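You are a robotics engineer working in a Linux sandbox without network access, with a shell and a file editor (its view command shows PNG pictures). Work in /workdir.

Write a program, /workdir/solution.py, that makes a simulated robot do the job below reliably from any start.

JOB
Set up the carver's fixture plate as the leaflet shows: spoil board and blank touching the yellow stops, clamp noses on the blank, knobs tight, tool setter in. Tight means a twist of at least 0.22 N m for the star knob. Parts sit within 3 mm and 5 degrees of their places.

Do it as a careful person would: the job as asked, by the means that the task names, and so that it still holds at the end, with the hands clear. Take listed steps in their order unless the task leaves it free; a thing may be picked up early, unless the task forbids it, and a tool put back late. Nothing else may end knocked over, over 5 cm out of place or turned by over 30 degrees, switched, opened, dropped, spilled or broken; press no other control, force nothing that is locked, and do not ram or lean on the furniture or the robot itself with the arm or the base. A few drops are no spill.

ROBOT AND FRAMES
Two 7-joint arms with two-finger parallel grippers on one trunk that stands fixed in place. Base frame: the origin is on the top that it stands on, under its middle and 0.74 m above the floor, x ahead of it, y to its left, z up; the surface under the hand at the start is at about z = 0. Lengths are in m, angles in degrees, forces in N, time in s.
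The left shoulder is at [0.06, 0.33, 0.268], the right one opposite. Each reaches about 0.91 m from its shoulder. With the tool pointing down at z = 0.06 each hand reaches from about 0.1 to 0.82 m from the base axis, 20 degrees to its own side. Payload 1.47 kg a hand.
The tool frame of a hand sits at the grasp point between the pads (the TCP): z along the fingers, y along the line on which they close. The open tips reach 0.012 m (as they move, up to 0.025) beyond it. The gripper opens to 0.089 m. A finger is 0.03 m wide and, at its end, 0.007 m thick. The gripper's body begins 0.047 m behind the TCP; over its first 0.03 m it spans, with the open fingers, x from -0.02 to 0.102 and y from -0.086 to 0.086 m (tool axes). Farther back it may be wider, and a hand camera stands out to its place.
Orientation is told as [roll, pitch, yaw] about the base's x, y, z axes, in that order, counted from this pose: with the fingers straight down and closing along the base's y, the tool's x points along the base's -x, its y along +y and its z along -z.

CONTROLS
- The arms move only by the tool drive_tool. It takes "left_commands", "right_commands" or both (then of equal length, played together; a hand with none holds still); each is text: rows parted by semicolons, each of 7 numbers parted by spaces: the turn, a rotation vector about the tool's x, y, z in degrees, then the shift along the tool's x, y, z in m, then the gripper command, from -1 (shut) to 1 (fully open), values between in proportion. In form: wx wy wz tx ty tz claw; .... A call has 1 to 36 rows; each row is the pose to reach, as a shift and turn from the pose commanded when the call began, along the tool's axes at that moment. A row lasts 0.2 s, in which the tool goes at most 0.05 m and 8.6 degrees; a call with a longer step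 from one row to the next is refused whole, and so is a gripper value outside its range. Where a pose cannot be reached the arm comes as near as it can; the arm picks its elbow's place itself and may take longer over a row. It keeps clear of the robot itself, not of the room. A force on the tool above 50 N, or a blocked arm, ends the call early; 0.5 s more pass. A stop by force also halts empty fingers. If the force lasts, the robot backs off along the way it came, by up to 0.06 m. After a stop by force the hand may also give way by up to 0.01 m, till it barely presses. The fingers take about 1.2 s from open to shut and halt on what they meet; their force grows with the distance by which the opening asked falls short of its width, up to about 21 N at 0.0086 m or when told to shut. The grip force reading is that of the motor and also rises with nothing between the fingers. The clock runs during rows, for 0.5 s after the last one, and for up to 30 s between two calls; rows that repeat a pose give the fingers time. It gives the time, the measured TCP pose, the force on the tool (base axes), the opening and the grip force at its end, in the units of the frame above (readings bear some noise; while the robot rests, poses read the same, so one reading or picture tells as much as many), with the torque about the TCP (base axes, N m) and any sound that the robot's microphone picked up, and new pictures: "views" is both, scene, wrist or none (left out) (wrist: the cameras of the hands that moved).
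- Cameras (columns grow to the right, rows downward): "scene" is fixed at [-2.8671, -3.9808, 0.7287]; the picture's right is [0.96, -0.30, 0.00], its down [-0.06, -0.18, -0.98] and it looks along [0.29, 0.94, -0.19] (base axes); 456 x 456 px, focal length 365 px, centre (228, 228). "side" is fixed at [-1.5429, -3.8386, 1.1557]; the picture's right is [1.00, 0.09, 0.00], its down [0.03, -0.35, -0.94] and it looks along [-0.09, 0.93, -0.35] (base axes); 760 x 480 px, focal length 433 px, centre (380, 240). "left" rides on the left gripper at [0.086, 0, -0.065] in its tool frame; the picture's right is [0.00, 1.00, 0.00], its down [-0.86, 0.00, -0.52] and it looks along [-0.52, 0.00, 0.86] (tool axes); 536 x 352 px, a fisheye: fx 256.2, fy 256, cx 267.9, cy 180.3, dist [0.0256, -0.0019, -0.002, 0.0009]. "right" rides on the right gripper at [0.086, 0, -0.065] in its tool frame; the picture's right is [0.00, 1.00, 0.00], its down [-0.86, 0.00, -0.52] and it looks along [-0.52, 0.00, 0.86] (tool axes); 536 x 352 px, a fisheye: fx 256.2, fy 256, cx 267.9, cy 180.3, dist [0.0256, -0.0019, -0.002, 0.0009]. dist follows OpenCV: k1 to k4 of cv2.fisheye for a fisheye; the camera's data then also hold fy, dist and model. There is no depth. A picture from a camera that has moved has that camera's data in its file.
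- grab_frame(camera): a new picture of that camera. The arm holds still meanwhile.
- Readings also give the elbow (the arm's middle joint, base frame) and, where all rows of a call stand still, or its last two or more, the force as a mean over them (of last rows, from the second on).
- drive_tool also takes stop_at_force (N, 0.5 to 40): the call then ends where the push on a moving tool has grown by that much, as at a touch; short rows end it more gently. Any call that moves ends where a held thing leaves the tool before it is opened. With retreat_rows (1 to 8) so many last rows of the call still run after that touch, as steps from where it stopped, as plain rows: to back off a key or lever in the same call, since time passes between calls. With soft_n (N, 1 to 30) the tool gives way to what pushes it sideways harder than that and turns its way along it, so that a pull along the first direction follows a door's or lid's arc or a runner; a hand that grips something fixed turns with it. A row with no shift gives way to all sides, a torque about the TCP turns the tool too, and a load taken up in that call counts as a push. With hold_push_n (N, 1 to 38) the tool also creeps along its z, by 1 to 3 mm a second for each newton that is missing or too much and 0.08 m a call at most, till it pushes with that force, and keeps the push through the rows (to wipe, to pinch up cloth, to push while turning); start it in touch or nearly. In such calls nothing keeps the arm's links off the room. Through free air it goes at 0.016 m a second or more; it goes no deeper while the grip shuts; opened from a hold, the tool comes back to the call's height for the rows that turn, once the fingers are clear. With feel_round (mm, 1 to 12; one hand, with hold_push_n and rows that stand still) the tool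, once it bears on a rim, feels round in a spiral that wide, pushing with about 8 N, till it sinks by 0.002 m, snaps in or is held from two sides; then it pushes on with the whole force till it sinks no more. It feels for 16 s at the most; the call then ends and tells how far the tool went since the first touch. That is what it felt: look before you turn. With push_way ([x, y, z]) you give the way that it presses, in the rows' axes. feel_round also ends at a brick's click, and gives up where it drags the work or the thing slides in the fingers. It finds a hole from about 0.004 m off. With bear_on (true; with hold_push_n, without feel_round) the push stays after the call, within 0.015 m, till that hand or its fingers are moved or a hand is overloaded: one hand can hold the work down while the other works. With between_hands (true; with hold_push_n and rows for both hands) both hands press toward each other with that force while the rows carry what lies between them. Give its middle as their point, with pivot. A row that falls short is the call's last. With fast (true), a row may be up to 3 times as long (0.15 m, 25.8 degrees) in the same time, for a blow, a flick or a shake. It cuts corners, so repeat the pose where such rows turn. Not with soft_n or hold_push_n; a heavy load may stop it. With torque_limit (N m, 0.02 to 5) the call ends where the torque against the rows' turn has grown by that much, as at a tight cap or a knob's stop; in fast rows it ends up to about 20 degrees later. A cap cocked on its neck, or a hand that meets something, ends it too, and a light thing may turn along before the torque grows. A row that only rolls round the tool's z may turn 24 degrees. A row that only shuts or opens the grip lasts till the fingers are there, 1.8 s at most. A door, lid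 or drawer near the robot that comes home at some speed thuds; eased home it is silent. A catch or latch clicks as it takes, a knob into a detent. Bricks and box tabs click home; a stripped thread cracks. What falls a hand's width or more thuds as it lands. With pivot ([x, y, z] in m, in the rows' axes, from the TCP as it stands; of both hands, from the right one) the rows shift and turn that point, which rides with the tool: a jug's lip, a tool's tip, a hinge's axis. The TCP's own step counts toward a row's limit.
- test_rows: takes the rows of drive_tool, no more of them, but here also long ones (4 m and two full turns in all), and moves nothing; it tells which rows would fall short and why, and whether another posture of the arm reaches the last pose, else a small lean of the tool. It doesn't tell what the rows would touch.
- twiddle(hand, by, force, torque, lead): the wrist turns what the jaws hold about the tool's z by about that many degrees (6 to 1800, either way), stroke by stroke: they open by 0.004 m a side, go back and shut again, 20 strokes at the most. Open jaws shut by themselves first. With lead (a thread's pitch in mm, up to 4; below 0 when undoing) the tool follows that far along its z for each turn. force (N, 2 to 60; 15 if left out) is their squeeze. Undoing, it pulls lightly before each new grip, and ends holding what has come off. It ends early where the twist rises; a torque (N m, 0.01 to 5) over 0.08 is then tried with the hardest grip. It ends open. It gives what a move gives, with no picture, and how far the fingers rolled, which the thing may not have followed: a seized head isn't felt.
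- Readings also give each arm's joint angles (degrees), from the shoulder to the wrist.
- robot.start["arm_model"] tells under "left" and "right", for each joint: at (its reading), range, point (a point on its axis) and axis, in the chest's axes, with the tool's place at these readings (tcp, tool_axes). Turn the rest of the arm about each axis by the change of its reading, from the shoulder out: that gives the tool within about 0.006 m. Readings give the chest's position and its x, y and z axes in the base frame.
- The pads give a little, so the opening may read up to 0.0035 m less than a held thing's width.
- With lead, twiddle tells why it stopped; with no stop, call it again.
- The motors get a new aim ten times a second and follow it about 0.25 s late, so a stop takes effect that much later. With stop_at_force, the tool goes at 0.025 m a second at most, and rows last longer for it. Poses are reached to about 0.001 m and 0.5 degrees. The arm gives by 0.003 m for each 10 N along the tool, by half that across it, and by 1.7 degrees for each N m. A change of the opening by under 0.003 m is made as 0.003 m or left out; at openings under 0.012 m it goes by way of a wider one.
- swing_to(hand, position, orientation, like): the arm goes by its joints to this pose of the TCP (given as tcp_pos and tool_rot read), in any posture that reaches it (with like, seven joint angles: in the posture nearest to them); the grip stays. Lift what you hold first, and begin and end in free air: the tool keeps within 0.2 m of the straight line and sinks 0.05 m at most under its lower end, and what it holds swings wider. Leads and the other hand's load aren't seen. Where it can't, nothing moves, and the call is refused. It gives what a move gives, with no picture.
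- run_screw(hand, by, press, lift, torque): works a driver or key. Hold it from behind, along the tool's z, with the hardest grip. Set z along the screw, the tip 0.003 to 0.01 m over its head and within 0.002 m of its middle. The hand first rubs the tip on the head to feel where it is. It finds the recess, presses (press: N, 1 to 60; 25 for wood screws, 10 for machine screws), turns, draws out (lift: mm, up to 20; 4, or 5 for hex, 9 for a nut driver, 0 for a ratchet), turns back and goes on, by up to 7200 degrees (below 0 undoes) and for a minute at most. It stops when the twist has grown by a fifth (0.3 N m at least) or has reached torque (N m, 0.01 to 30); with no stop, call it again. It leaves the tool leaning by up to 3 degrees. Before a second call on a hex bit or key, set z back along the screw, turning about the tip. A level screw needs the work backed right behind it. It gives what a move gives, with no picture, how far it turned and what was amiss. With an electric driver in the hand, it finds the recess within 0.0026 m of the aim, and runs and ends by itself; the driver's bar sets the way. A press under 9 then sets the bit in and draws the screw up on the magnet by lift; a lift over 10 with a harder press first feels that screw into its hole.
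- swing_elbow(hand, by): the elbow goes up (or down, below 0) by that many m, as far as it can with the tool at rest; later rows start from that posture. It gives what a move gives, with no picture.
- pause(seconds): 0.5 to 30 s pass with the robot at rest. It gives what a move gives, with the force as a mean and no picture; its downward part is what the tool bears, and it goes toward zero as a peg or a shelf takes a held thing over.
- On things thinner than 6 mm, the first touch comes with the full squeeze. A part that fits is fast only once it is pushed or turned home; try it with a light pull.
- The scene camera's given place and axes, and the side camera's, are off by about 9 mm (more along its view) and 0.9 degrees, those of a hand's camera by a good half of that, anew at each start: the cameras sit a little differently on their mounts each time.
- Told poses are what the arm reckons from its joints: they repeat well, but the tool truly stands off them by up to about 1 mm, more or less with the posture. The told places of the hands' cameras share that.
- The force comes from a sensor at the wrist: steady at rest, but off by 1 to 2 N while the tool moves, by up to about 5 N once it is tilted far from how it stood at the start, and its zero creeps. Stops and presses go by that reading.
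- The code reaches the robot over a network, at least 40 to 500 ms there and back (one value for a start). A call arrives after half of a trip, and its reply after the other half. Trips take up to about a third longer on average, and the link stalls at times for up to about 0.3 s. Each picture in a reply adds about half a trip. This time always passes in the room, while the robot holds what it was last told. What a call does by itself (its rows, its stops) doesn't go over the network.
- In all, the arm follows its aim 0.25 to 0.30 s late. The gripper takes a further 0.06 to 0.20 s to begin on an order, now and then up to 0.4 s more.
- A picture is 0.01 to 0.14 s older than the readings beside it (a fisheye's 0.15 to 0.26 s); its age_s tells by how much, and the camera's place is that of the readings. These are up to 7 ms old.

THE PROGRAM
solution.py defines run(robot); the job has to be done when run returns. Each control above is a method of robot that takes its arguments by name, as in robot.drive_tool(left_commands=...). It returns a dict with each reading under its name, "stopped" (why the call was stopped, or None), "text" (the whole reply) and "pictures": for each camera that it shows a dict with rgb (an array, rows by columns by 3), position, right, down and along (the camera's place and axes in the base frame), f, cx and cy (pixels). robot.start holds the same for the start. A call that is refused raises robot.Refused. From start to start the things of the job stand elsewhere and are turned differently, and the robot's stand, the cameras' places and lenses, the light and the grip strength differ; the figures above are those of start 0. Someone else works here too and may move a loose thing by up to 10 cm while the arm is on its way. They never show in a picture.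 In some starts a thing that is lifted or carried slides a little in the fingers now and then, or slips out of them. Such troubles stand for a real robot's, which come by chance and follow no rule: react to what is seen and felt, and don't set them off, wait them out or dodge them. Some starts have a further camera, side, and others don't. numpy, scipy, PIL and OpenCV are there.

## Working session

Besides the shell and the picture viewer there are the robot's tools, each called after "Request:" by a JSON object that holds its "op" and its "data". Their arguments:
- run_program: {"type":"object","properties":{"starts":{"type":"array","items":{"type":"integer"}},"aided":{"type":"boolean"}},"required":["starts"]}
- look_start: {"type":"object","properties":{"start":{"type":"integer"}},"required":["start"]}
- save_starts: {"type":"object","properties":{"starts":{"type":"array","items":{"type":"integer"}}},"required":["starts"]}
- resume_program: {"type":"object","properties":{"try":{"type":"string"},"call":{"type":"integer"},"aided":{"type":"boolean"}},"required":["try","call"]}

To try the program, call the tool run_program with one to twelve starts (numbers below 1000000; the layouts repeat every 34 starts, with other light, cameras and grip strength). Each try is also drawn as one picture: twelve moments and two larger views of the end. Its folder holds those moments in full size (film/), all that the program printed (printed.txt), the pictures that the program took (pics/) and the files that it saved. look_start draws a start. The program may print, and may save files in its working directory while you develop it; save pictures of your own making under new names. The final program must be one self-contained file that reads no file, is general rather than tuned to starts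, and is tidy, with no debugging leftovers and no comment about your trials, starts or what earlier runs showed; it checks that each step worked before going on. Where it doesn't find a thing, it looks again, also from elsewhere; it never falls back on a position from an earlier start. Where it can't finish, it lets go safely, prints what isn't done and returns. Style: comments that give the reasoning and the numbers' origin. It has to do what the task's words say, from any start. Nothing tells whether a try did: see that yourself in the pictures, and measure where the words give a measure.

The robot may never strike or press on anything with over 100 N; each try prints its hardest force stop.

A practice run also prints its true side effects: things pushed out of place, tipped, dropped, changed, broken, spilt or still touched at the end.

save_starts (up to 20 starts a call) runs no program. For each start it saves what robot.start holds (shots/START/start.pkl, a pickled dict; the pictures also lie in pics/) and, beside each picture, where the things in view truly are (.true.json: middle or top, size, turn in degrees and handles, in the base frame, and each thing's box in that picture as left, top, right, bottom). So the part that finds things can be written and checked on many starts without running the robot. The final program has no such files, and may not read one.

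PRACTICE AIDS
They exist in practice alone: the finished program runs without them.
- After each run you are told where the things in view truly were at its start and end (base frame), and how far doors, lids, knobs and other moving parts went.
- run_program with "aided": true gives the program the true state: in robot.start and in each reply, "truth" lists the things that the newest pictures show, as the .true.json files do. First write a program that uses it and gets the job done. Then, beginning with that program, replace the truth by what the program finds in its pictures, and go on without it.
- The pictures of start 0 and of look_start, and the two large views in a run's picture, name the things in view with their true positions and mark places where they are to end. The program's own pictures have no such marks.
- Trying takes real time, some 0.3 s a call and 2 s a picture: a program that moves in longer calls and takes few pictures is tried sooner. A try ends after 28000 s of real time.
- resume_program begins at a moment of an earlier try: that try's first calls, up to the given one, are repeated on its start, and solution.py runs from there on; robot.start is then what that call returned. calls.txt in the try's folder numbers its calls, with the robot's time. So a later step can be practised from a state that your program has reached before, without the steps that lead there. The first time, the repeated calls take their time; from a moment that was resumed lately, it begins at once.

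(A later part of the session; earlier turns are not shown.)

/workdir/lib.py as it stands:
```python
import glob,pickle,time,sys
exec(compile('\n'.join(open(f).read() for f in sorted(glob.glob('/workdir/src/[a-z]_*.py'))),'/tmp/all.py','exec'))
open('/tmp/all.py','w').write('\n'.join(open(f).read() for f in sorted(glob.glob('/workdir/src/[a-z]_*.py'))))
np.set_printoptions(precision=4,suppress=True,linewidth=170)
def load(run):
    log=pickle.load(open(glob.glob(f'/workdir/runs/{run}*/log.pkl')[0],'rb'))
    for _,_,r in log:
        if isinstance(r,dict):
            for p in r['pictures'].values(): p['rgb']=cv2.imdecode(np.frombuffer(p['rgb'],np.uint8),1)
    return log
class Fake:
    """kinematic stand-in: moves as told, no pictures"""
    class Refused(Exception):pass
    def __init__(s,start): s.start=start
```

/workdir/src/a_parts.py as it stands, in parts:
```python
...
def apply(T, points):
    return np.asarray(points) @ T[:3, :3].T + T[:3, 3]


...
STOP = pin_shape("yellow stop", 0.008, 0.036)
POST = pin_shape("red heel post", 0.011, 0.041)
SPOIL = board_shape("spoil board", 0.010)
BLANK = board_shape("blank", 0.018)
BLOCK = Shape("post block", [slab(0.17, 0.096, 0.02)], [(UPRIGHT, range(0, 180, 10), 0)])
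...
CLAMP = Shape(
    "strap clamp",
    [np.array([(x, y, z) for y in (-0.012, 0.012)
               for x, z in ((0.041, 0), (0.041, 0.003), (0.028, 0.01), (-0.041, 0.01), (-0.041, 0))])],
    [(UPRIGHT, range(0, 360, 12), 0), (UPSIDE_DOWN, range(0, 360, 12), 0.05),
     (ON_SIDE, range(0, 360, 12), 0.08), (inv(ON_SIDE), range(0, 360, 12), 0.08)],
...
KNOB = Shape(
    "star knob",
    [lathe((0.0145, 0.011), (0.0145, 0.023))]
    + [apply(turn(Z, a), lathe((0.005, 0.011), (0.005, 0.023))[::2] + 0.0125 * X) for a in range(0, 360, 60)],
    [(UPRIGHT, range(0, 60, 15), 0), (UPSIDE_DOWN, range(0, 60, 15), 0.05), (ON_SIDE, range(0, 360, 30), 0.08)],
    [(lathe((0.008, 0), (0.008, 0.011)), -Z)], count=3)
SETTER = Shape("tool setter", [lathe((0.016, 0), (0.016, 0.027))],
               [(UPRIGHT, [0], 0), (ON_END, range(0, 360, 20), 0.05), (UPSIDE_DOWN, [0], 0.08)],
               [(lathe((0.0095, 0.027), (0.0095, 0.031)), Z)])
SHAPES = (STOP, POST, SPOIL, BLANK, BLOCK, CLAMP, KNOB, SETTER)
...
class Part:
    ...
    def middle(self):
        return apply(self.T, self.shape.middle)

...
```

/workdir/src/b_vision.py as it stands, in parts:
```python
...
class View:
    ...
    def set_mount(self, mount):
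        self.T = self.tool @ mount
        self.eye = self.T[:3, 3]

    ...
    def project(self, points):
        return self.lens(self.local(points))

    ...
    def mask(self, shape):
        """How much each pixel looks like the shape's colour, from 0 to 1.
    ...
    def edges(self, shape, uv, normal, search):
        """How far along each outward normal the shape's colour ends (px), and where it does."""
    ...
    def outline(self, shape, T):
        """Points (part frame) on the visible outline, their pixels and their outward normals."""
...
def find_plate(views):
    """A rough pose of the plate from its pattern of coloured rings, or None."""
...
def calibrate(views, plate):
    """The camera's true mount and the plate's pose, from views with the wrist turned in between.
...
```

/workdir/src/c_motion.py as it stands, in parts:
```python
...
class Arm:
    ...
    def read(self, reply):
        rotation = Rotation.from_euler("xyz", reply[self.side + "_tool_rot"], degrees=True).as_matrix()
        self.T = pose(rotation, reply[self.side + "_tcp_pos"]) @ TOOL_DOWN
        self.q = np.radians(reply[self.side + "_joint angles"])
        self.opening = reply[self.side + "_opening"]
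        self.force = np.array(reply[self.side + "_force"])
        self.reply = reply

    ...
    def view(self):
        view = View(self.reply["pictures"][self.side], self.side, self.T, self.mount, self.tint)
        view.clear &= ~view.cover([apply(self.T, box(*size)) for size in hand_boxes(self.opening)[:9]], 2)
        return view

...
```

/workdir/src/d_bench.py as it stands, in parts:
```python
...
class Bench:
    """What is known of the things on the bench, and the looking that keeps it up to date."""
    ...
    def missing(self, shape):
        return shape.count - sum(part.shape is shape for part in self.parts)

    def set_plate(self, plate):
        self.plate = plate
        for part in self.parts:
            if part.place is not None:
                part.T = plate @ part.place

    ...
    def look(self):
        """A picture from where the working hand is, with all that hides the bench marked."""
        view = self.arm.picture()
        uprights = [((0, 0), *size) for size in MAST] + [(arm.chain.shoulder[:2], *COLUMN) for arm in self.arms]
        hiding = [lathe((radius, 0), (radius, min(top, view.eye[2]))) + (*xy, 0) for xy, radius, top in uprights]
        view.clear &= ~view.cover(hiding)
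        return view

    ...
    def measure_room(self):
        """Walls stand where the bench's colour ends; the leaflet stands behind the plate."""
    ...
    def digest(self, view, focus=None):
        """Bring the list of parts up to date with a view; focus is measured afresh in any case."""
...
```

View /workdir/runs/006_start0/film.png

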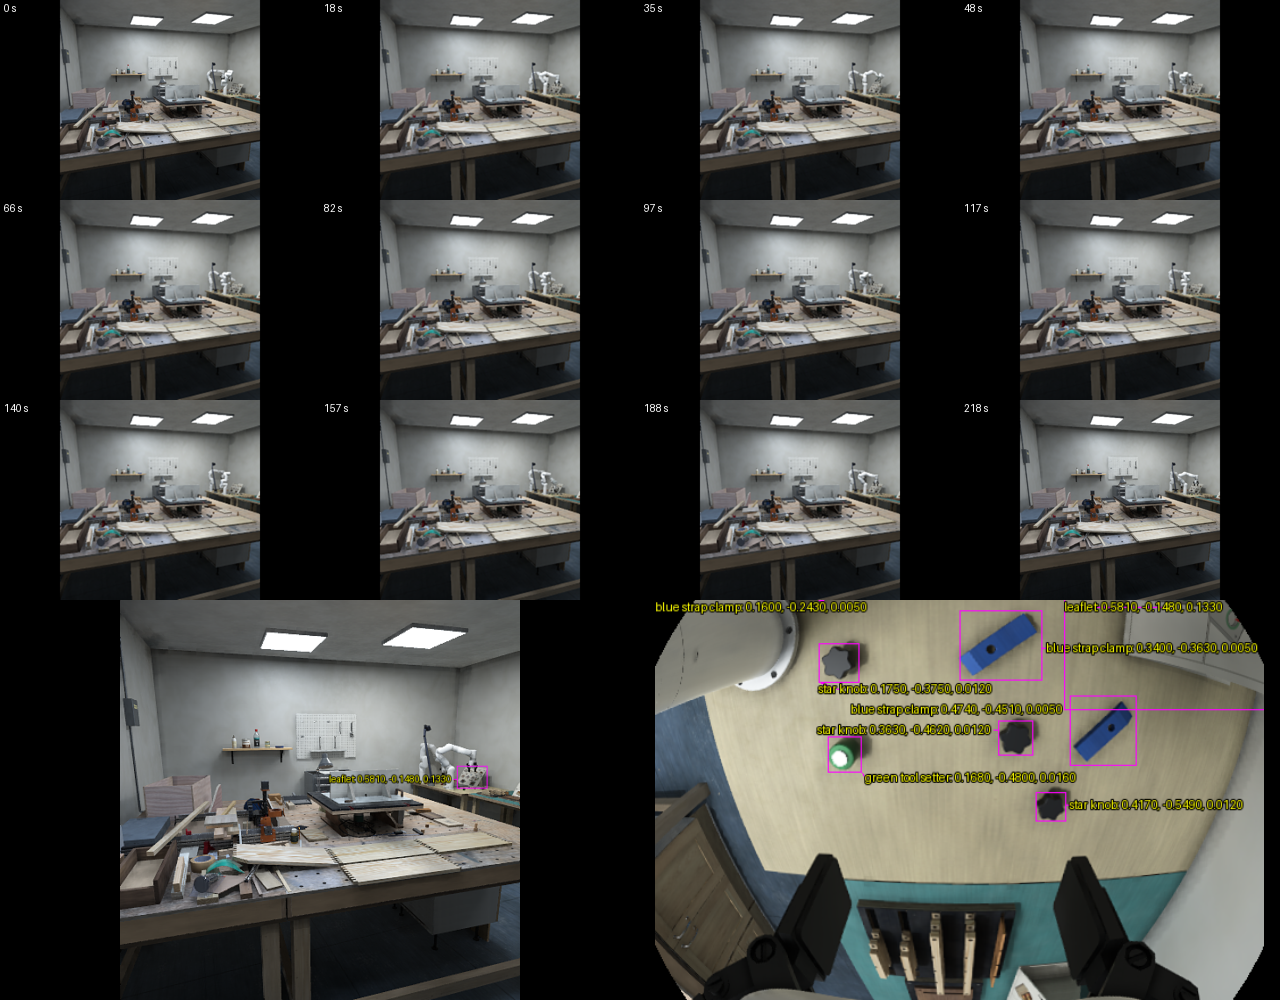

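Request:
{"op": "run_program", "data": {"starts": [0,9,23], "aided": true}}

```text
start 0: the program ran to its end; ended at 95 s after 46 calls; force stops 0; side effects: none; picture: runs/007_start0/film.png
truly, at the start (base frame, m): yellow stop middle [0.533, 0.228, 0.008], turned -79.0 degrees; red heel post middle [0.614, 0.264, 0.021], turned 148.0 degrees; blue strap clamp middle [0.474, -0.451, 0.005], turned -41.0 degrees; yellow stop middle [0.325, 0.307, 0.018], turned 171.0 degrees; red heel post middle [0.186, -0.003, 0.011], turned 91.0 degrees; blue strap clamp middle [0.34, -0.363, 0.005], turned 128.0 degrees; yellow stop middle [0.629, 0.112, 0.018], turned 94.0 degrees; red heel post middle [0.445, 0.329, 0.021], turned 36.0 degrees; blue strap clamp middle [0.16, -0.243, 0.005], turned 8.0 degrees; spoil board middle [0.095, 0.149, 0.005], turned 168.0 degrees; thick carving blank middle [0.346, 0.154, 0.009], turned -84.0 degrees; green tool setter middle [0.168, -0.48, 0.016], turned 41.0 degrees; star knob middle [0.363, -0.462, 0.012], turned 110.0 degrees; star knob middle [0.417, -0.549, 0.012], turned 112.0 degrees; star knob middle [0.175, -0.375, 0.012], turned -22.0 degrees; leaflet middle [0.581, -0.148, 0.133], turned -91.0 degrees
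truly, at the end (base frame, m): yellow stop middle [0.533, 0.228, 0.008], turned -79.0 degrees; red heel post middle [0.614, 0.264, 0.021], turned 148.0 degrees; blue strap clamp middle [0.474, -0.451, 0.005], turned -41.0 degrees; yellow stop middle [0.325, 0.307, 0.018], turned 171.0 degrees; red heel post middle [0.186, -0.003, 0.011], turned 91.0 degrees; blue strap clamp middle [0.34, -0.363, 0.005], turned 128.0 degrees; yellow stop middle [0.629, 0.112, 0.018], turned 94.0 degrees; red heel post middle [0.445, 0.329, 0.021], turned 36.0 degrees; blue strap clamp middle [0.16, -0.243, 0.005], turned 8.0 degrees; spoil board middle [0.095, 0.149, 0.005], turned 168.0 degrees; thick carving blank middle [0.346, 0.154, 0.009], turned -84.0 degrees; star knob middle [0.363, -0.462, 0.012], turned 110.0 degrees; star knob middle [0.417, -0.549, 0.012], turned 112.0 degrees; star knob middle [0.175, -0.375, 0.012], turned -22.0 degrees; drilled post block middle [0.453, 0.173, 0.01], turned -90.0 degrees
[23] swing off by 3.2 deg
[28] swing off by 3.3 deg
[30] swing off by 5.1 deg
[33] swing off by 4.1 deg
0.6 0.41969421646906263
calls 47 cpu 3

start 9: the program ran to its end; ended at 107 s after 59 calls; force stops 0; side effects: none; picture: runs/007_start9/film.png
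truly, at the start (base frame, m): yellow stop middle [0.282, 0.478, 0.018], turned -88.0 degrees; red heel post middle [0.365, 0.526, 0.021], turned 118.0 degrees; blue strap clamp middle [0.473, 0.059, 0.005], turned -3.0 degrees; yellow stop middle [0.096, 0.123, 0.018], turned -95.0 degrees; red heel post middle [0.114, 0.259, 0.021], turned -60.0 degrees; blue strap clamp middle [0.427, -0.242, 0.005], turned 66.0 degrees; yellow stop middle [0.552, 0.37, 0.018], turned 87.0 degrees; red heel post middle [0.199, 0.298, 0.021], turned -155.0 degrees; blue strap clamp middle [0.126, -0.077, 0.005], turned 94.0 degrees; spoil board middle [0.272, 0.352, 0.005], turned -88.0 degrees; thick carving blank middle [0.354, 0.385, 0.009], turned -87.0 degrees; green tool setter middle [0.444, -0.085, 0.016], turned 160.0 degrees; star knob middle [0.224, -0.108, 0.012], turned -46.0 degrees; star knob middle [0.364, -0.126, 0.012], turned 165.0 degrees; star knob middle [0.163, -0.198, 0.012], turned 75.0 degrees; drilled post block middle [0.453, 0.373, 0.01], turned -90.0 degrees
truly, at the end (base frame, m): yellow stop middle [0.282, 0.478, 0.018], turned -88.0 degrees; red heel post middle [0.365, 0.526, 0.021], turned 118.0 degrees; blue strap clamp middle [0.473, 0.059, 0.005], turned -3.0 degrees; yellow stop middle [0.096, 0.123, 0.018], turned -95.0 degrees; red heel post middle [0.114, 0.259, 0.021], turned -60.0 degrees; blue strap clamp middle [0.427, -0.242, 0.005], turned 66.0 degrees; yellow stop middle [0.552, 0.37, 0.018], turned 87.0 degrees; red heel post middle [0.199, 0.298, 0.021], turned -155.0 degrees; blue strap clamp middle [0.126, -0.077, 0.005], turned 94.0 degrees; spoil board middle [0.272, 0.352, 0.005], turned -88.0 degrees; thick carving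 blank middle [0.354, 0.385, 0.009], turned -87.0 degrees; green tool setter middle [0.444, -0.085, 0.016], turned 160.0 degrees; star knob middle [0.224, -0.108, 0.012], turned -46.0 degrees; star knob middle [0.364, -0.126, 0.012], turned 165.0 degrees; star knob middle [0.163, -0.198, 0.012], turned 75.0 degrees; drilled post block middle [0.453, 0.373, 0.01], turned -90.0 degrees
[5] swing off by 3.9 deg
[14] swing off by 4.6 deg
[20] swing off by 3.1 deg
red heel post [0.114, 0.259, 0.021] no camera can be aimed there
0.6 0.4150000000000001
calls 60 cpu 4

start 23: the program ran to its end; ended at 115 s after 57 calls; force stops 0; side effects: none; picture: runs/007_start23/film.png
truly, at the start (base frame, m): yellow stop middle [0.244, 0.229, 0.018], turned -59.0 degrees; red heel post middle [0.289, 0.251, 0.021], turned 174.0 degrees; blue strap clamp middle [0.484, -0.124, 0.005], turned -178.0 degrees; yellow stop middle [0.491, -0.008, 0.018], turned 152.0 degrees; red heel post middle [0.492, 0.394, 0.021], turned -27.0 degrees; blue strap clamp middle [0.152, -0.258, 0.005], turned 83.0 degrees; yellow stop middle [0.185, 0.251, 0.018], turned 121.0 degrees; red heel post middle [0.134, 0.086, 0.021], turned -25.0 degrees; blue strap clamp middle [0.219, -0.373, 0.005], turned -101.0 degrees; spoil board middle [0.078, 0.163, 0.005], turned 129.0 degrees; thick carving blank middle [0.346, 0.273, 0.009], turned -91.0 degrees; green tool setter middle [0.525, -0.418, 0.016], turned -163.0 degrees; star knob middle [0.392, -0.404, 0.012], turned 64.0 degrees; star knob middle [0.179, -0.175, 0.012], turned -172.0 degrees; star knob middle [0.448, -0.304, 0.012], turned 78.0 degrees; drilled post block middle [0.453, 0.273, 0.01], turned -90.0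 degrees
truly, at the end (base frame, m): yellow stop middle [0.244, 0.229, 0.018], turned -59.0 degrees; red heel post middle [0.289, 0.251, 0.021], turned 174.0 degrees; blue strap clamp middle [0.484, -0.124, 0.005], turned -178.0 degrees; yellow stop middle [0.491, -0.008, 0.018], turned 152.0 degrees; red heel post middle [0.492, 0.394, 0.021], turned -27.0 degrees; blue strap clamp middle [0.152, -0.258, 0.005], turned 83.0 degrees; yellow stop middle [0.185, 0.251, 0.018], turned 121.0 degrees; blue strap clamp middle [0.219, -0.373, 0.005], turned -101.0 degrees; spoil board middle [0.078, 0.163, 0.005], turned 129.0 degrees; thick carving blank middle [0.346, 0.273, 0.009], turned -91.0 degrees; green tool setter middle [0.525, -0.418, 0.016], turned -163.0 degrees; star knob middle [0.392, -0.404, 0.012], turned 64.0 degrees; star knob middle [0.179, -0.175, 0.012], turned -172.0 degrees; star knob middle [0.448, -0.304, 0.012], turned 78.0 degrees; drilled post block middle [0.453, 0.273, 0.01], turned -90.0 degrees; leaflet middle [0.622, -0.032, 0.133], turned -90.0 degrees
[5] swing off by 3.7 deg
[8] swing off by 7.4 deg
[11] swing off by 11.1 deg
[14] swing off by 5.5 deg
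[16] swing off by 9.4 deg
[18] swing off by 13.3 deg
[20] swing off by 4.7 deg
[28] swing off by 4.5 deg
blue strap clamp [0.152, -0.258, 0.005] no camera can be aimed there
[41] swing off by 7.3 deg
0.605 0.4198593413208107
calls 58 cpu 3
```

```bash
cd /workdir && cat > t5.py <<'E'
from lib import *
log=load(sys.argv[1])
for i,(n,kw,r) in enumerate(log):
    if n=='swing_to' and isinstance(r,dict):
        h=kw['hand'];print(i,h,np.round(kw['like']).astype(int),np.round(np.array(r[h+'_joint angles'])-kw['like'],1),(np.array(r[h+'_tcp_pos'])-kw['position'])*1000)
E
python3 t5.py 007_start23
```

```text
1 left [  0 -30   0  70   0 125   0] [-1.7 -0.   0.5 -0.1  0.7  0.1 -1. ] [-0.7693 -0.1694  0.3746]
2 right [  52   -3    0  132    0   50 -135] [ 0.2  0.1 -0.1 -0.2 -0.2  0.3  0.2] [-0.0663  0.0604 -0.2   ]
4 left [  0 -30   0  70   0 125   0] [-1.7 -0.   0.5  0.   0.7  0.1 -1. ] [0.0307 0.0306 0.1746]
5 right [ 52  -3   0 132   0  50 -45] [-3.7  0.1  3.6 -0.1  0.2  0.2 -0.3] [ 0.2949 -0.1878 -0.3   ]
7 left [  0 -30   0  70   0 125   0] [-1.7 -0.   0.5  0.   0.7  0.1 -1. ] [-0.0693  0.0306  0.1746]
8 right [ 52  -3   0 132   0  50  45] [-7.4  0.   7.2  0.   0.8  0.1 -0.8] [ 0.1468 -0.149   0.1   ]
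10 left [  0 -30   0  70   0 125   0] [-1.7 -0.   0.5  0.   0.7  0.1 -1. ] [-0.0693  0.0306  0.1746]
11 right [ 52  -3   0 132   0  50 135] [-11.1  -0.1  11.    0.2   0.8  -0.1  -0.6] [-0.0144 -0.3008 -0.2   ]
13 right [  0 -30   0  70   0 125   0] [ 0.3 -0.1 -0.1  0.  -0.2  0.1  0.1] [-0.5717  0.0459 -0.0737]
14 left [  52   -4    0  133    0   50 -135] [-5.4 -0.1  5.5 -0.   0.4 -0.  -0.4] [-0.3168 -0.3336 -0.    ]
16 left [ 52  -4   0 133   0  50 -45] [-9.4  0.   9.3 -0.1  0.7  0.1 -0.4] [-0.0334  0.0533 -0.4   ]
18 left [ 52  -4   0 133   0  50  45] [-13.3  -0.2  13.1  -0.    1.3   0.2  -0.9] [0.0798 0.1367 0.4   ]
20 left [ 52  -4   0 133   0  50 135] [-4.7 -0.2  4.7  0.2  0.4 -0.2 -0.2] [-0.0036  0.1498  0.1   ]
22 left [-10 -12   0 131   0  60 110] [-0.7 -0.1  0.4 -0.   0.3 -0.1 -0.4] [0.0039 1.0232 0.3235]
24 left [-12 -64   0 163   0  80  18] [-0.1 -0.4 -0.   0.2 -0.  -0.   0.1] [-0.4726  0.2918 -0.0765]
26 left [ 65 -29   0 146   0  63  95] [-1.2  0.1  1.3 -0.   0.5 -0.  -0.1] [-0.4726 -0.8082 -0.4765]
28 left [ 37   6  -1 115  -3  38   9] [ 4.4  0.  -4.5 -0.1  0.9  0.1 -0.8] [0.3624 0.0578 0.0014]
30 left [  0 -30   0  70   0 125   0] [-0.1 -0.  -0.1 -0.1  0.1  0.1 -0.1] [-0.2693  0.6306 -0.0254]
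31 right [  0  11   0 105   0  64   0] [ 0.4  0.1 -0.4  0.1  0.1 -0.  -0.2] [-0.2079  0.5958 -0.3765]
33 right [ -1 -61   0 163   0  79  -1] [ 0.5 -0.2 -0.3  0.1 -0.3 -0.   0.3] [-0.1079  0.1958 -0.1765]
35 right [-12 -12   0 149   0  42 -12] [ 0.6  0.1 -0.8 -0.2 -0.1  0.2 -0.2] [ 0.0013 -0.4     0.0021]
37 right [   5  -46  -39  166  -15   70 -133] [ 0.1 -0.1 -0.2  0.  -0.   0.1 -0.1] [-0.2857  0.3965  0.1877]
39 right [ 36 -45  40 166  11  64 118] [-0.8 -0.5  1.   0.   0.9  0.1 -0.5] [-0.1138  0.0034 -0.4121]
41 right [ 78   0   0 135   0  45  78] [-7.3  0.2  7.3 -0.2  0.   0.2  0.1] [-0.1987  0.1    -0.2979]
43 right [  64   -3    6  140   30   43 -102] [ 1.5 -0.1 -1.6  0.   0.   0.1 -0.1] [-0.4966 -0.1138  0.0559]
45 right [ 55  14  27 123  91  -7 -29] [ 0.6 -0.3 -0.9  0.6 -1.8  0.5  1.8] [ 0.0743 -0.3086 -0.4286]
46 right [ 45  30  49 106 153 -57  46] [-0.4  0.2  0.4  0.1 -0.4 -0.1  0.2] [ 0.2994 -0.2323 -0.3979]
48 right [ 57  30  25 100  76   0  58] [ 0.7 -0.2 -0.8  0.1 -0.1 -0.   0.4] [-0.1413  0.0233  0.3271]
49 right [70 30  0 94  0 56 70] [ 0.  -0.1 -0.   0.4  0.3 -0.3 -0.2] [-0.2987 -0.1    -0.1979]
51 right [67 35  0 85  0 60 97] [-0.   0.2  0.1 -0.3 -0.2  0.2  0.3] [-0.0677  0.3994 -0.2979]
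53 right [ 57  27 -23  84   3  43  47] [-0.7 -0.2  0.7 -0.1 -0.1  0.2 -0.2] [ 0.1934 -0.4644  0.422 ]
54 right [ 73  17   4 121   9  23 -21] [-0.1 -0.1  0.1  0.3 -0.  -0.4  0. ] [-0.3    -0.3276 -0.0441]
56 right [56 38  1 88  1 34 -5] [-0.4  0.   0.5 -0.1 -0.7  0.1  0.6] [ 0.6863 -0.6033 -0.2121]
```

```bash
cd /workdir && cat >> lib.py <<'E'
NAMES={'yellow stop':STOP,'red heel post':POST,'blue strap clamp':CLAMP,'spoil board':SPOIL,'thick carving blank':BLANK,'green tool setter':SETTER,'star knob':KNOB,'drilled post block':BLOCK}
def bench_of(log):
    """Bench calibrated from a log's first pictures; returns it and the index after calibration"""
    b=Bench(Fake(log[0][2]));b.overviews=[a.view() for a in b.arms];b.plate=find_plate(b.overviews)
    pics=[(i,next(iter(r['pictures']))) for i,(n,kw,r) in enumerate(log) if i and isinstance(r,dict) and r['pictures']]
    while b.plate is None:
        b.overviews.append(view_at(b,log,pics.pop(0)[0]));b.plate=find_plate(b.overviews[-1:])
    b.measure_room();b.rms=[]
    for k in range(2):
        vs=[view_at(b,log,pics.pop(0)[0]) for _ in range(4)];a=b.arm
        a.mount,a.plate,e=calibrate(vs,b.plate);b.set_plate(a.plate);b.rms.append(e)
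        for v in b.overviews+vs:
            if v.side==a.side:v.set_mount(a.mount)
        b.overviews+=vs
    b.measure_room()
    return b,[i for i,_ in pics]
def view_at(b,log,i):
    r=log[i][2];a=[a for a in b.arms if a.side in r['pictures']][0]
    for x in b.arms:x.read(r)
    b.arm=a;a.picture=a.view
    if a.plate is not None:b.set_plate(a.plate)
    return b.look()
def truth_of(log,upto=None):
    T={}
    for _,_,r in log[:upto]:
        if isinstance(r,dict):
            for t in r.get('truth',[]):T[t['name'],tuple(t['centre'])]=t
    return list(T.values())
def draw(v,parts,sc=2,dim=True):
    im=v.rgb[...,::-1].copy()
    if dim: im[~v.clear]=im[~v.clear]//2
    im=cv2.resize(im,None,fx=sc,fy=sc,interpolation=cv2.INTER_CUBIC)
    for p in parts:
        _,uv,_,_=v.outline(p.shape,p.T)
        for u in uv[::2]:cv2.circle(im,tuple(np.round((u+.5)*sc-.5).astype(int)),0,(255,0,255),-1)
    return np.ascontiguousarray(im[::-1,::-1])
def sheet(path,ims,cols):
    h=max(i.shape[0] for i in ims);w=max(i.shape[1] for i in ims)
    ims=[np.pad(i,((0,h-i.shape[0]),(0,w-i.shape[1]),(0,0))) for i in ims]
    while len(ims)%cols: ims.append(ims[0]*0)
    cv2.imwrite(path,np.vstack([np.hstack(ims[i:i+cols]) for i in range(0,len(ims),cols)]))
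def compare(p,T):
    c=[t for t in T if NAMES.get(t['name']) is p.shape]
    if not c:return f'{p.shape.name:14s} {p.middle} no truth'
    t=min(c,key=lambda t:norm(p.middle-t['centre']))
    per={CLAMP:360,KNOB:60,SPOIL:180,BLANK:180,BLOCK:180}.get(p.shape)
    dy=((np.degrees(np.arctan2(p.T[1,0],p.T[0,0]))-t['yaw']-90*(p.shape is CLAMP)+per/2)%per-per/2) if per else 0
    return f"{p.shape.name:14s} {p.middle[:2].round(3)} err {np.round((p.middle-t['centre'])*1000,1)} dyaw {dy:.1f} lean {p.lean:.0f}/{t['tilt']} misfit {p.misfit:.2f} range {p.range:.2f}"
E
cat > t6.py <<'E'
from lib import *
for run in sys.argv[1:]:
    log=load(run);b,pics=bench_of(log);T=truth_of(log)
    print(run,'rms',np.round(b.rms,2),'plates',[a.plate[:3,3] for a in b.arms],'leaflet',apply(b.room.leaflet,[.0965,0,0])[:2],[t['centre'] for t in T if t['name']=='leaflet'])
    ims=[];t0=time.time()
    for i in pics[:6]:
        v=view_at(b,log,i);b.digest(v);ims.append(draw(v,b.parts,1))
    print('time',round(time.time()-t0,1),'missing',{s.name:b.missing(s) for s in SHAPES if b.missing(s)})
    for p in sorted(b.parts,key=lambda p:p.shape.name):print('  ',compare(p,T))
    for i in pics[6:]:
        v=view_at(b,log,i);b.digest(v);ims.append(draw(v,b.parts,1))
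    print('after close views; missing',{s.name:b.missing(s) for s in SHAPES if b.missing(s)})
    for p in sorted(b.parts,key=lambda p:p.shape.name):
        if p.range<.27:print('  ',compare(p,T))
    sheet('v/a.png',ims[:12],3)
E
python3 t6.py 007_start0
```

```text
007_start0 rms [0.13 0.18] plates [array([ 0.3326, -0.1017,  0.018 ]), array([ 0.3329, -0.1017,  0.018 ])] leaflet [ 0.5856 -0.1453] [[0.581, -0.148, 0.133]]
time 2.5 missing {}
   blank          [0.348 0.15 ] err [ 1.6 -4.5 -0. ] dyaw 0.1 lean 0/0 misfit 0.23 range 0.32
   post block     [0.453 0.172] err [-0.4 -0.8 -0.1] dyaw -0.1 lean 0/0 misfit 0.25 range 0.40
   red heel post  [0.614 0.264] err [-0.2  0.4 -0.5] dyaw 0.0 lean 0/0 misfit 0.03 range 0.28
   red heel post  [0.445 0.328] err [ 0.2 -0.6 -0.5] dyaw 0.0 lean 0/0 misfit 0.01 range 0.29
   red heel post  [ 0.185 -0.003] err [-0.5  0.4 -0. ] dyaw 0.0 lean 90/90 misfit 0.20 range 0.28
   spoil board    [0.095 0.148] err [-0.4 -1.1  0. ] dyaw 0.6 lean 0/0 misfit 0.20 range 0.36
   star knob      [ 0.176 -0.374] err [ 1.3  0.7 -0.5] dyaw 0.4 lean 0/0 misfit 0.23 range 0.34
   star knob      [ 0.417 -0.547] err [-0.2  1.7 -0.5] dyaw -1.6 lean 0/0 misfit 0.35 range 0.39
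   star knob      [ 0.363 -0.462] err [ 0.  -0.1 -0.5] dyaw -0.2 lean 0/0 misfit 0.03 range 0.28
   strap clamp    [ 0.16  -0.242] err [ 0.5  0.5 -0. ] dyaw 0.7 lean 0/0 misfit 0.35 range 0.37
   strap clamp    [ 0.341 -0.361] err [ 1.5  1.6 -0. ] dyaw -0.4 lean 0/0 misfit 0.22 range 0.32
   strap clamp    [ 0.475 -0.45 ] err [1.4 0.6 7. ] dyaw 179.3 lean 90/0 misfit 0.24 range 0.34
   tool setter    [ 0.167 -0.479] err [-0.6  1.4 -0.5] dyaw 0.0 lean 0/0 misfit 0.27 range 0.31
   yellow stop    [0.531 0.226] err [-1.6 -1.8 -0. ] dyaw 0.0 lean 90/90 misfit 0.35 range 0.31
   yellow stop    [0.632 0.103] err [  3.1  -9.3 -10. ] dyaw 0.0 lean 90/0 misfit 0.07 range 0.39
   yellow stop    [0.324 0.308] err [-1.3  0.8 -0. ] dyaw 0.0 lean 0/0 misfit 0.17 range 0.26
after close views; missing {}
   blank          [0.346 0.154] err [-0.4  0.2 -0.1] dyaw -0.8 lean 0/0 misfit 0.18 range 0.21
   post block     [0.453 0.173] err [-0.1 -0.3 -0.2] dyaw -0.6 lean 0/0 misfit 0.24 range 0.22
   red heel post  [0.613 0.264] err [-0.9 -0.2 -0.5] dyaw 0.0 lean 0/0 misfit 0.15 range 0.20
   red heel post  [0.445 0.33 ] err [ 0.4  1.2 -0.5] dyaw 0.0 lean 0/0 misfit 0.02 range 0.23
   red heel post  [ 0.186 -0.002] err [ 0.2  0.8 -0. ] dyaw 0.0 lean 90/90 misfit 0.12 range 0.20
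   yellow stop    [0.627 0.114] err [-1.7  1.6 -0. ] dyaw 0.0 lean 0/0 misfit 0.08 range 0.26
   yellow stop    [0.324 0.308] err [-1.5  0.8 -0. ] dyaw 0.0 lean 0/0 misfit 0.16 range 0.20
```

View /workdir/v/a.png

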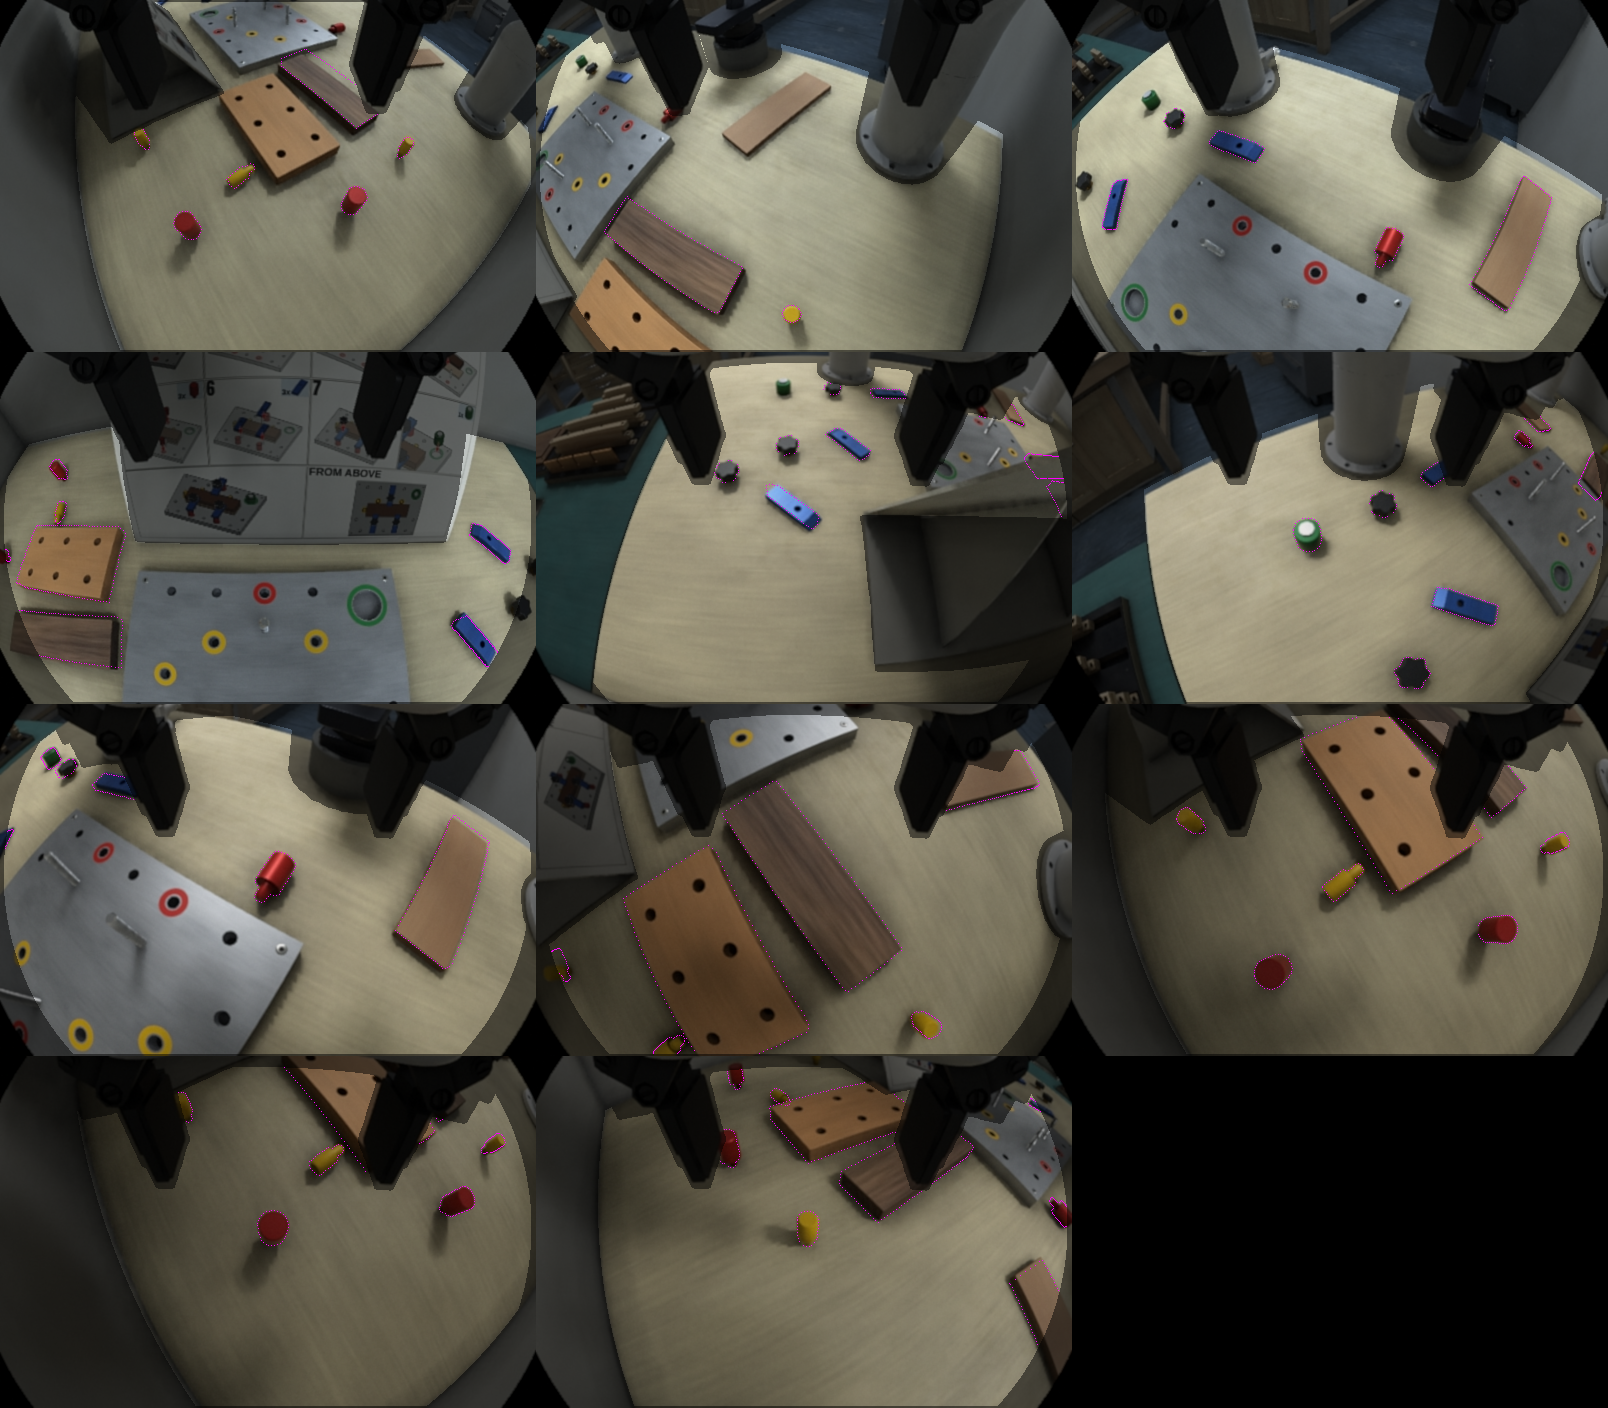

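```bash
cd /workdir && python3 t6.py 007_start9 007_start23; cp v/a.png v/b.png
```

```text
007_start9 rms [0.15 0.13] plates [array([0.3325, 0.0979, 0.018 ]), array([0.3327, 0.0977, 0.018 ])] leaflet [0.621  0.0953] [[0.619, 0.101, 0.133]]
time 2.3 missing {'yellow stop': 1}
   blank          [0.351 0.38 ] err [-2.8 -4.7 -0.1] dyaw -0.5 lean 0/0 misfit 0.25 range 0.36
   post block     [0.451 0.374] err [-1.7  1.4 -0. ] dyaw -0.5 lean 0/0 misfit 0.26 range 0.35
   red heel post  [0.365 0.526] err [ 0.2  0.2 -0.5] dyaw 0.0 lean 0/0 misfit 0.10 range 0.28
   red heel post  [0.2   0.298] err [ 1.1 -0.1 -0.5] dyaw 0.0 lean 0/0 misfit 0.06 range 0.31
   red heel post  [0.113 0.261] err [-0.6  2.3 -0.5] dyaw 0.0 lean 0/0 misfit 0.02 range 0.43
   spoil board    [0.27  0.349] err [-1.9 -2.6 -0. ] dyaw -0.2 lean 0/0 misfit 0.44 range 0.34
   star knob      [ 0.222 -0.107] err [-1.9  0.7 -0.5] dyaw -0.7 lean 0/0 misfit 0.18 range 0.41
   star knob      [ 0.365 -0.127] err [ 1.5 -1.2 -0.5] dyaw -0.6 lean 0/0 misfit 0.05 range 0.35
   star knob      [ 0.163 -0.197] err [ 0.5  1.1 -0.5] dyaw -1.1 lean 0/0 misfit 0.11 range 0.35
   strap clamp    [0.471 0.059] err [-1.7 -0.1 -0. ] dyaw 0.0 lean 0/0 misfit 0.18 range 0.35
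   strap clamp    [ 0.427 -0.241] err [-0.3  1.1 -0. ] dyaw -0.2 lean 0/0 misfit 0.04 range 0.35
   strap clamp    [ 0.128 -0.076] err [2.2 1.3 0. ] dyaw -0.7 lean 0/0 misfit 0.11 range 0.43
   tool setter    [ 0.446 -0.083] err [ 1.8  1.6 -0.5] dyaw 0.0 lean 0/0 misfit 0.12 range 0.39
   yellow stop    [0.282 0.48 ] err [ 0.3  1.6 -0. ] dyaw 0.0 lean 0/0 misfit 0.12 range 0.32
   yellow stop    [0.553 0.381] err [  0.6  10.8 -10. ] dyaw 0.0 lean 90/0 misfit 0.39 range 0.46
after close views; missing {}
   blank          [0.354 0.384] err [ 0.2 -0.8  0. ] dyaw -0.6 lean 0/0 misfit 0.08 range 0.25
   post block     [0.453 0.372] err [-0.4 -0.8 -0.2] dyaw -0.4 lean 0/0 misfit 0.15 range 0.19
   red heel post  [0.366 0.525] err [ 0.7 -1.5 -0.5] dyaw 0.0 lean 0/0 misfit 0.16 range 0.19
   red heel post  [0.199 0.298] err [ 0.3 -0.  -0.5] dyaw 0.0 lean 0/0 misfit 0.14 range 0.21
   red heel post  [0.115 0.258] err [ 1.2 -0.6 -0.5] dyaw 0.0 lean 0/0 misfit 0.06 range 0.25
   spoil board    [0.263 0.351] err [-8.5 -0.7 -0. ] dyaw -0.3 lean 0/0 misfit 0.52 range 0.26
   star knob      [ 0.365 -0.125] err [ 0.6  0.6 -0.5] dyaw 0.3 lean 0/0 misfit 0.27 range 0.21
   strap clamp    [0.474 0.058] err [ 0.7 -0.8  0. ] dyaw 0.1 lean 0/0 misfit 0.06 range 0.27
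   strap clamp    [ 0.425 -0.243] err [-1.9 -1.  -0.1] dyaw 0.3 lean 0/0 misfit 0.31 range 0.22
   tool setter    [ 0.445 -0.086] err [ 0.6 -0.8 -0.5] dyaw 0.0 lean 0/0 misfit 0.39 range 0.19
   yellow stop    [0.283 0.477] err [ 0.9 -0.5 -0. ] dyaw 0.0 lean 0/0 misfit 0.16 range 0.21
   yellow stop    [0.552 0.37 ] err [ 0.2 -0.5 -0. ] dyaw 0.0 lean 0/0 misfit 0.15 range 0.21
007_start23 rms [0.16 0.18] plates [array([ 0.3327, -0.0024,  0.018 ]), array([ 0.3328, -0.002 ,  0.018 ])] leaflet [ 0.6251 -0.0332] [[0.622, -0.032, 0.133]]
time 2.3 missing {}
   blank          [0.344 0.272] err [-1.6 -0.6 -0.1] dyaw -0.2 lean 0/0 misfit 0.23 range 0.35
   post block     [0.453 0.273] err [-0.5  0.3 -0.1] dyaw -0.2 lean 0/0 misfit 0.44 range 0.34
   red heel post  [0.492 0.393] err [-0.5 -0.6 -0.5] dyaw 0.0 lean 0/0 misfit 0.15 range 0.29
   red heel post  [0.289 0.252] err [-0.2  1.  -0.5] dyaw 0.0 lean 0/0 misfit 0.03 range 0.37
   red heel post  [0.131 0.085] err [ -3.4  -1.2 -10. ] dyaw 0.0 lean 90/19 misfit 0.38 range 0.30
   spoil board    [0.077 0.163] err [-1.4 -0.3 -0.1] dyaw -0.3 lean 0/0 misfit 0.34 range 0.35
   star knob      [ 0.178 -0.175] err [-0.7  0.2 -0.5] dyaw -0.1 lean 0/0 misfit 0.05 range 0.39
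   star knob      [ 0.449 -0.304] err [ 0.6 -0.3 -0.5] dyaw 0.6 lean 0/0 misfit 0.31 range 0.35
   star knob      [ 0.392 -0.404] err [-0.5  0.5 -0.5] dyaw 0.8 lean 0/0 misfit 0.32 range 0.40
   strap clamp    [ 0.151 -0.258] err [-1.4  0.5 -0. ] dyaw -0.3 lean 0/0 misfit 0.17 range 0.34
   strap clamp    [ 0.482 -0.126] err [-2.1 -2.4 -0. ] dyaw -0.3 lean 0/0 misfit 0.09 range 0.35
   strap clamp    [ 0.22  -0.369] err [1.4 3.9 7. ] dyaw 179.8 lean 90/0 misfit 0.67 range 0.30
   tool setter    [ 0.524 -0.418] err [-0.8  0.1 -0.5] dyaw 0.0 lean 0/0 misfit 0.32 range 0.32
   yellow stop    [0.185 0.249] err [ 0.2 -1.7 -0. ] dyaw 0.0 lean 0/0 misfit 0.11 range 0.32
   yellow stop    [0.244 0.227] err [-0.1 -1.8 -0. ] dyaw 0.0 lean 0/0 misfit 0.10 range 0.30
   yellow stop    [ 0.491 -0.009] err [-0.1 -1.2 -0. ] dyaw 0.0 lean 0/0 misfit 0.10 range 0.32
after close views; missing {}
   blank          [0.345 0.273] err [-0.8 -0.  -0.2] dyaw 0.0 lean 0/0 misfit 0.28 range 0.18
   post block     [0.453 0.273] err [-0.2 -0.1 -0.2] dyaw 0.1 lean 0/0 misfit 0.39 range 0.21
   red heel post  [0.491 0.393] err [-0.9 -0.6 -0.5] dyaw 0.0 lean 0/0 misfit 0.09 range 0.21
   red heel post  [0.288 0.252] err [-0.8  0.5 -0.5] dyaw 0.0 lean 0/0 misfit 0.17 range 0.18
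   red heel post  [0.13 0.09] err [-3.6  3.8 -0.5] dyaw 0.0 lean 0/19 misfit 0.50 range 0.20
   spoil board    [0.429 0.271] err [351.1 108.   -0.3] dyaw -38.8 lean 0/0 misfit 0.42 range 0.21
   star knob      [ 0.179 -0.175] err [ 0.1 -0.2 -0.5] dyaw -0.2 lean 0/0 misfit 0.17 range 0.20
   star knob      [ 0.448 -0.305] err [ 0.  -0.8 -0.5] dyaw -0.1 lean 0/0 misfit 0.34 range 0.20
   star knob      [ 0.392 -0.404] err [-0.1 -0.2 -0.5] dyaw 0.3 lean 0/0 misfit 0.39 range 0.20
   strap clamp    [ 0.152 -0.256] err [ 0.3  1.5 -0.1] dyaw -0.4 lean 0/0 misfit 0.13 range 0.23
   strap clamp    [ 0.219 -0.374] err [-0.4 -0.5  0. ] dyaw -0.1 lean 0/0 misfit 0.08 range 0.21
   yellow stop    [0.184 0.251] err [-0.7  0.4 -0. ] dyaw 0.0 lean 0/0 misfit 0.09 range 0.20
   yellow stop    [0.243 0.227] err [-1.1 -1.6 -0. ] dyaw 0.0 lean 0/0 misfit 0.12 range 0.22
```

```bash
cd /workdir && cat >> lib.py <<'E'
def crop(v,shape,T,size=300,label='',mask=False):
    c=v.project(apply(T,shape.middle));r=max(np.abs(v.project(apply(T,shape.corners))-c).max()*1.25,14);sc=size/2/r
    M=np.array([[-sc,0,size/2+sc*c[0]],[0,-sc,size/2+sc*c[1]]])
    src=v.rgb[...,::-1] if not mask else cv2.cvtColor((v.mask(shape)*255).astype(np.uint8),cv2.COLOR_GRAY2BGR)
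    im=cv2.warpAffine(np.ascontiguousarray(src),M,(size,size),flags=cv2.INTER_CUBIC)
    if not mask: im=np.clip(im*(200/max(np.percentile(im,90),60)),0,255).astype(np.uint8)
    _,uv,n,_=v.outline(shape,T)
    if len(uv):
        o,f=v.edges(shape,uv,n,3)
        for u in uv:cv2.circle(im,tuple(np.round(M@[*u,1]).astype(int)),1,(255,0,255),-1)
        for u in (uv+n*o[:,None])[f]:cv2.circle(im,tuple(np.round(M@[*u,1]).astype(int)),1,(0,255,0),-1)
    cv2.putText(im,label,(2,12),0,.42,(0,0,0),3);cv2.putText(im,label,(2,12),0,.42,(255,255,255),1)
    return im
E
cat > t7.py <<'E'
from lib import *
ims=[]
for run in sys.argv[1:]:
    log=load(run);b,pics=bench_of(log);T=truth_of(log)
    for i in pics:
        v=view_at(b,log,i);b.digest(v)
        for p in b.parts:
            if p.view is v and p.range<.26 and p.shape.radius<.08:
                t=min(T,key=lambda t:norm(p.middle-t['centre']))
                ims.append(crop(v,p.shape,p.T,260,f"{run[9:]}/{i} {p.misfit:.2f} {np.round((p.middle-t['centre'])*1000,1)[:2]}"))
sheet('v/a.png',ims[:30],6)
E
python3 t7.py 007_start0 007_start9 007_start23
```

```text
(no output)
```

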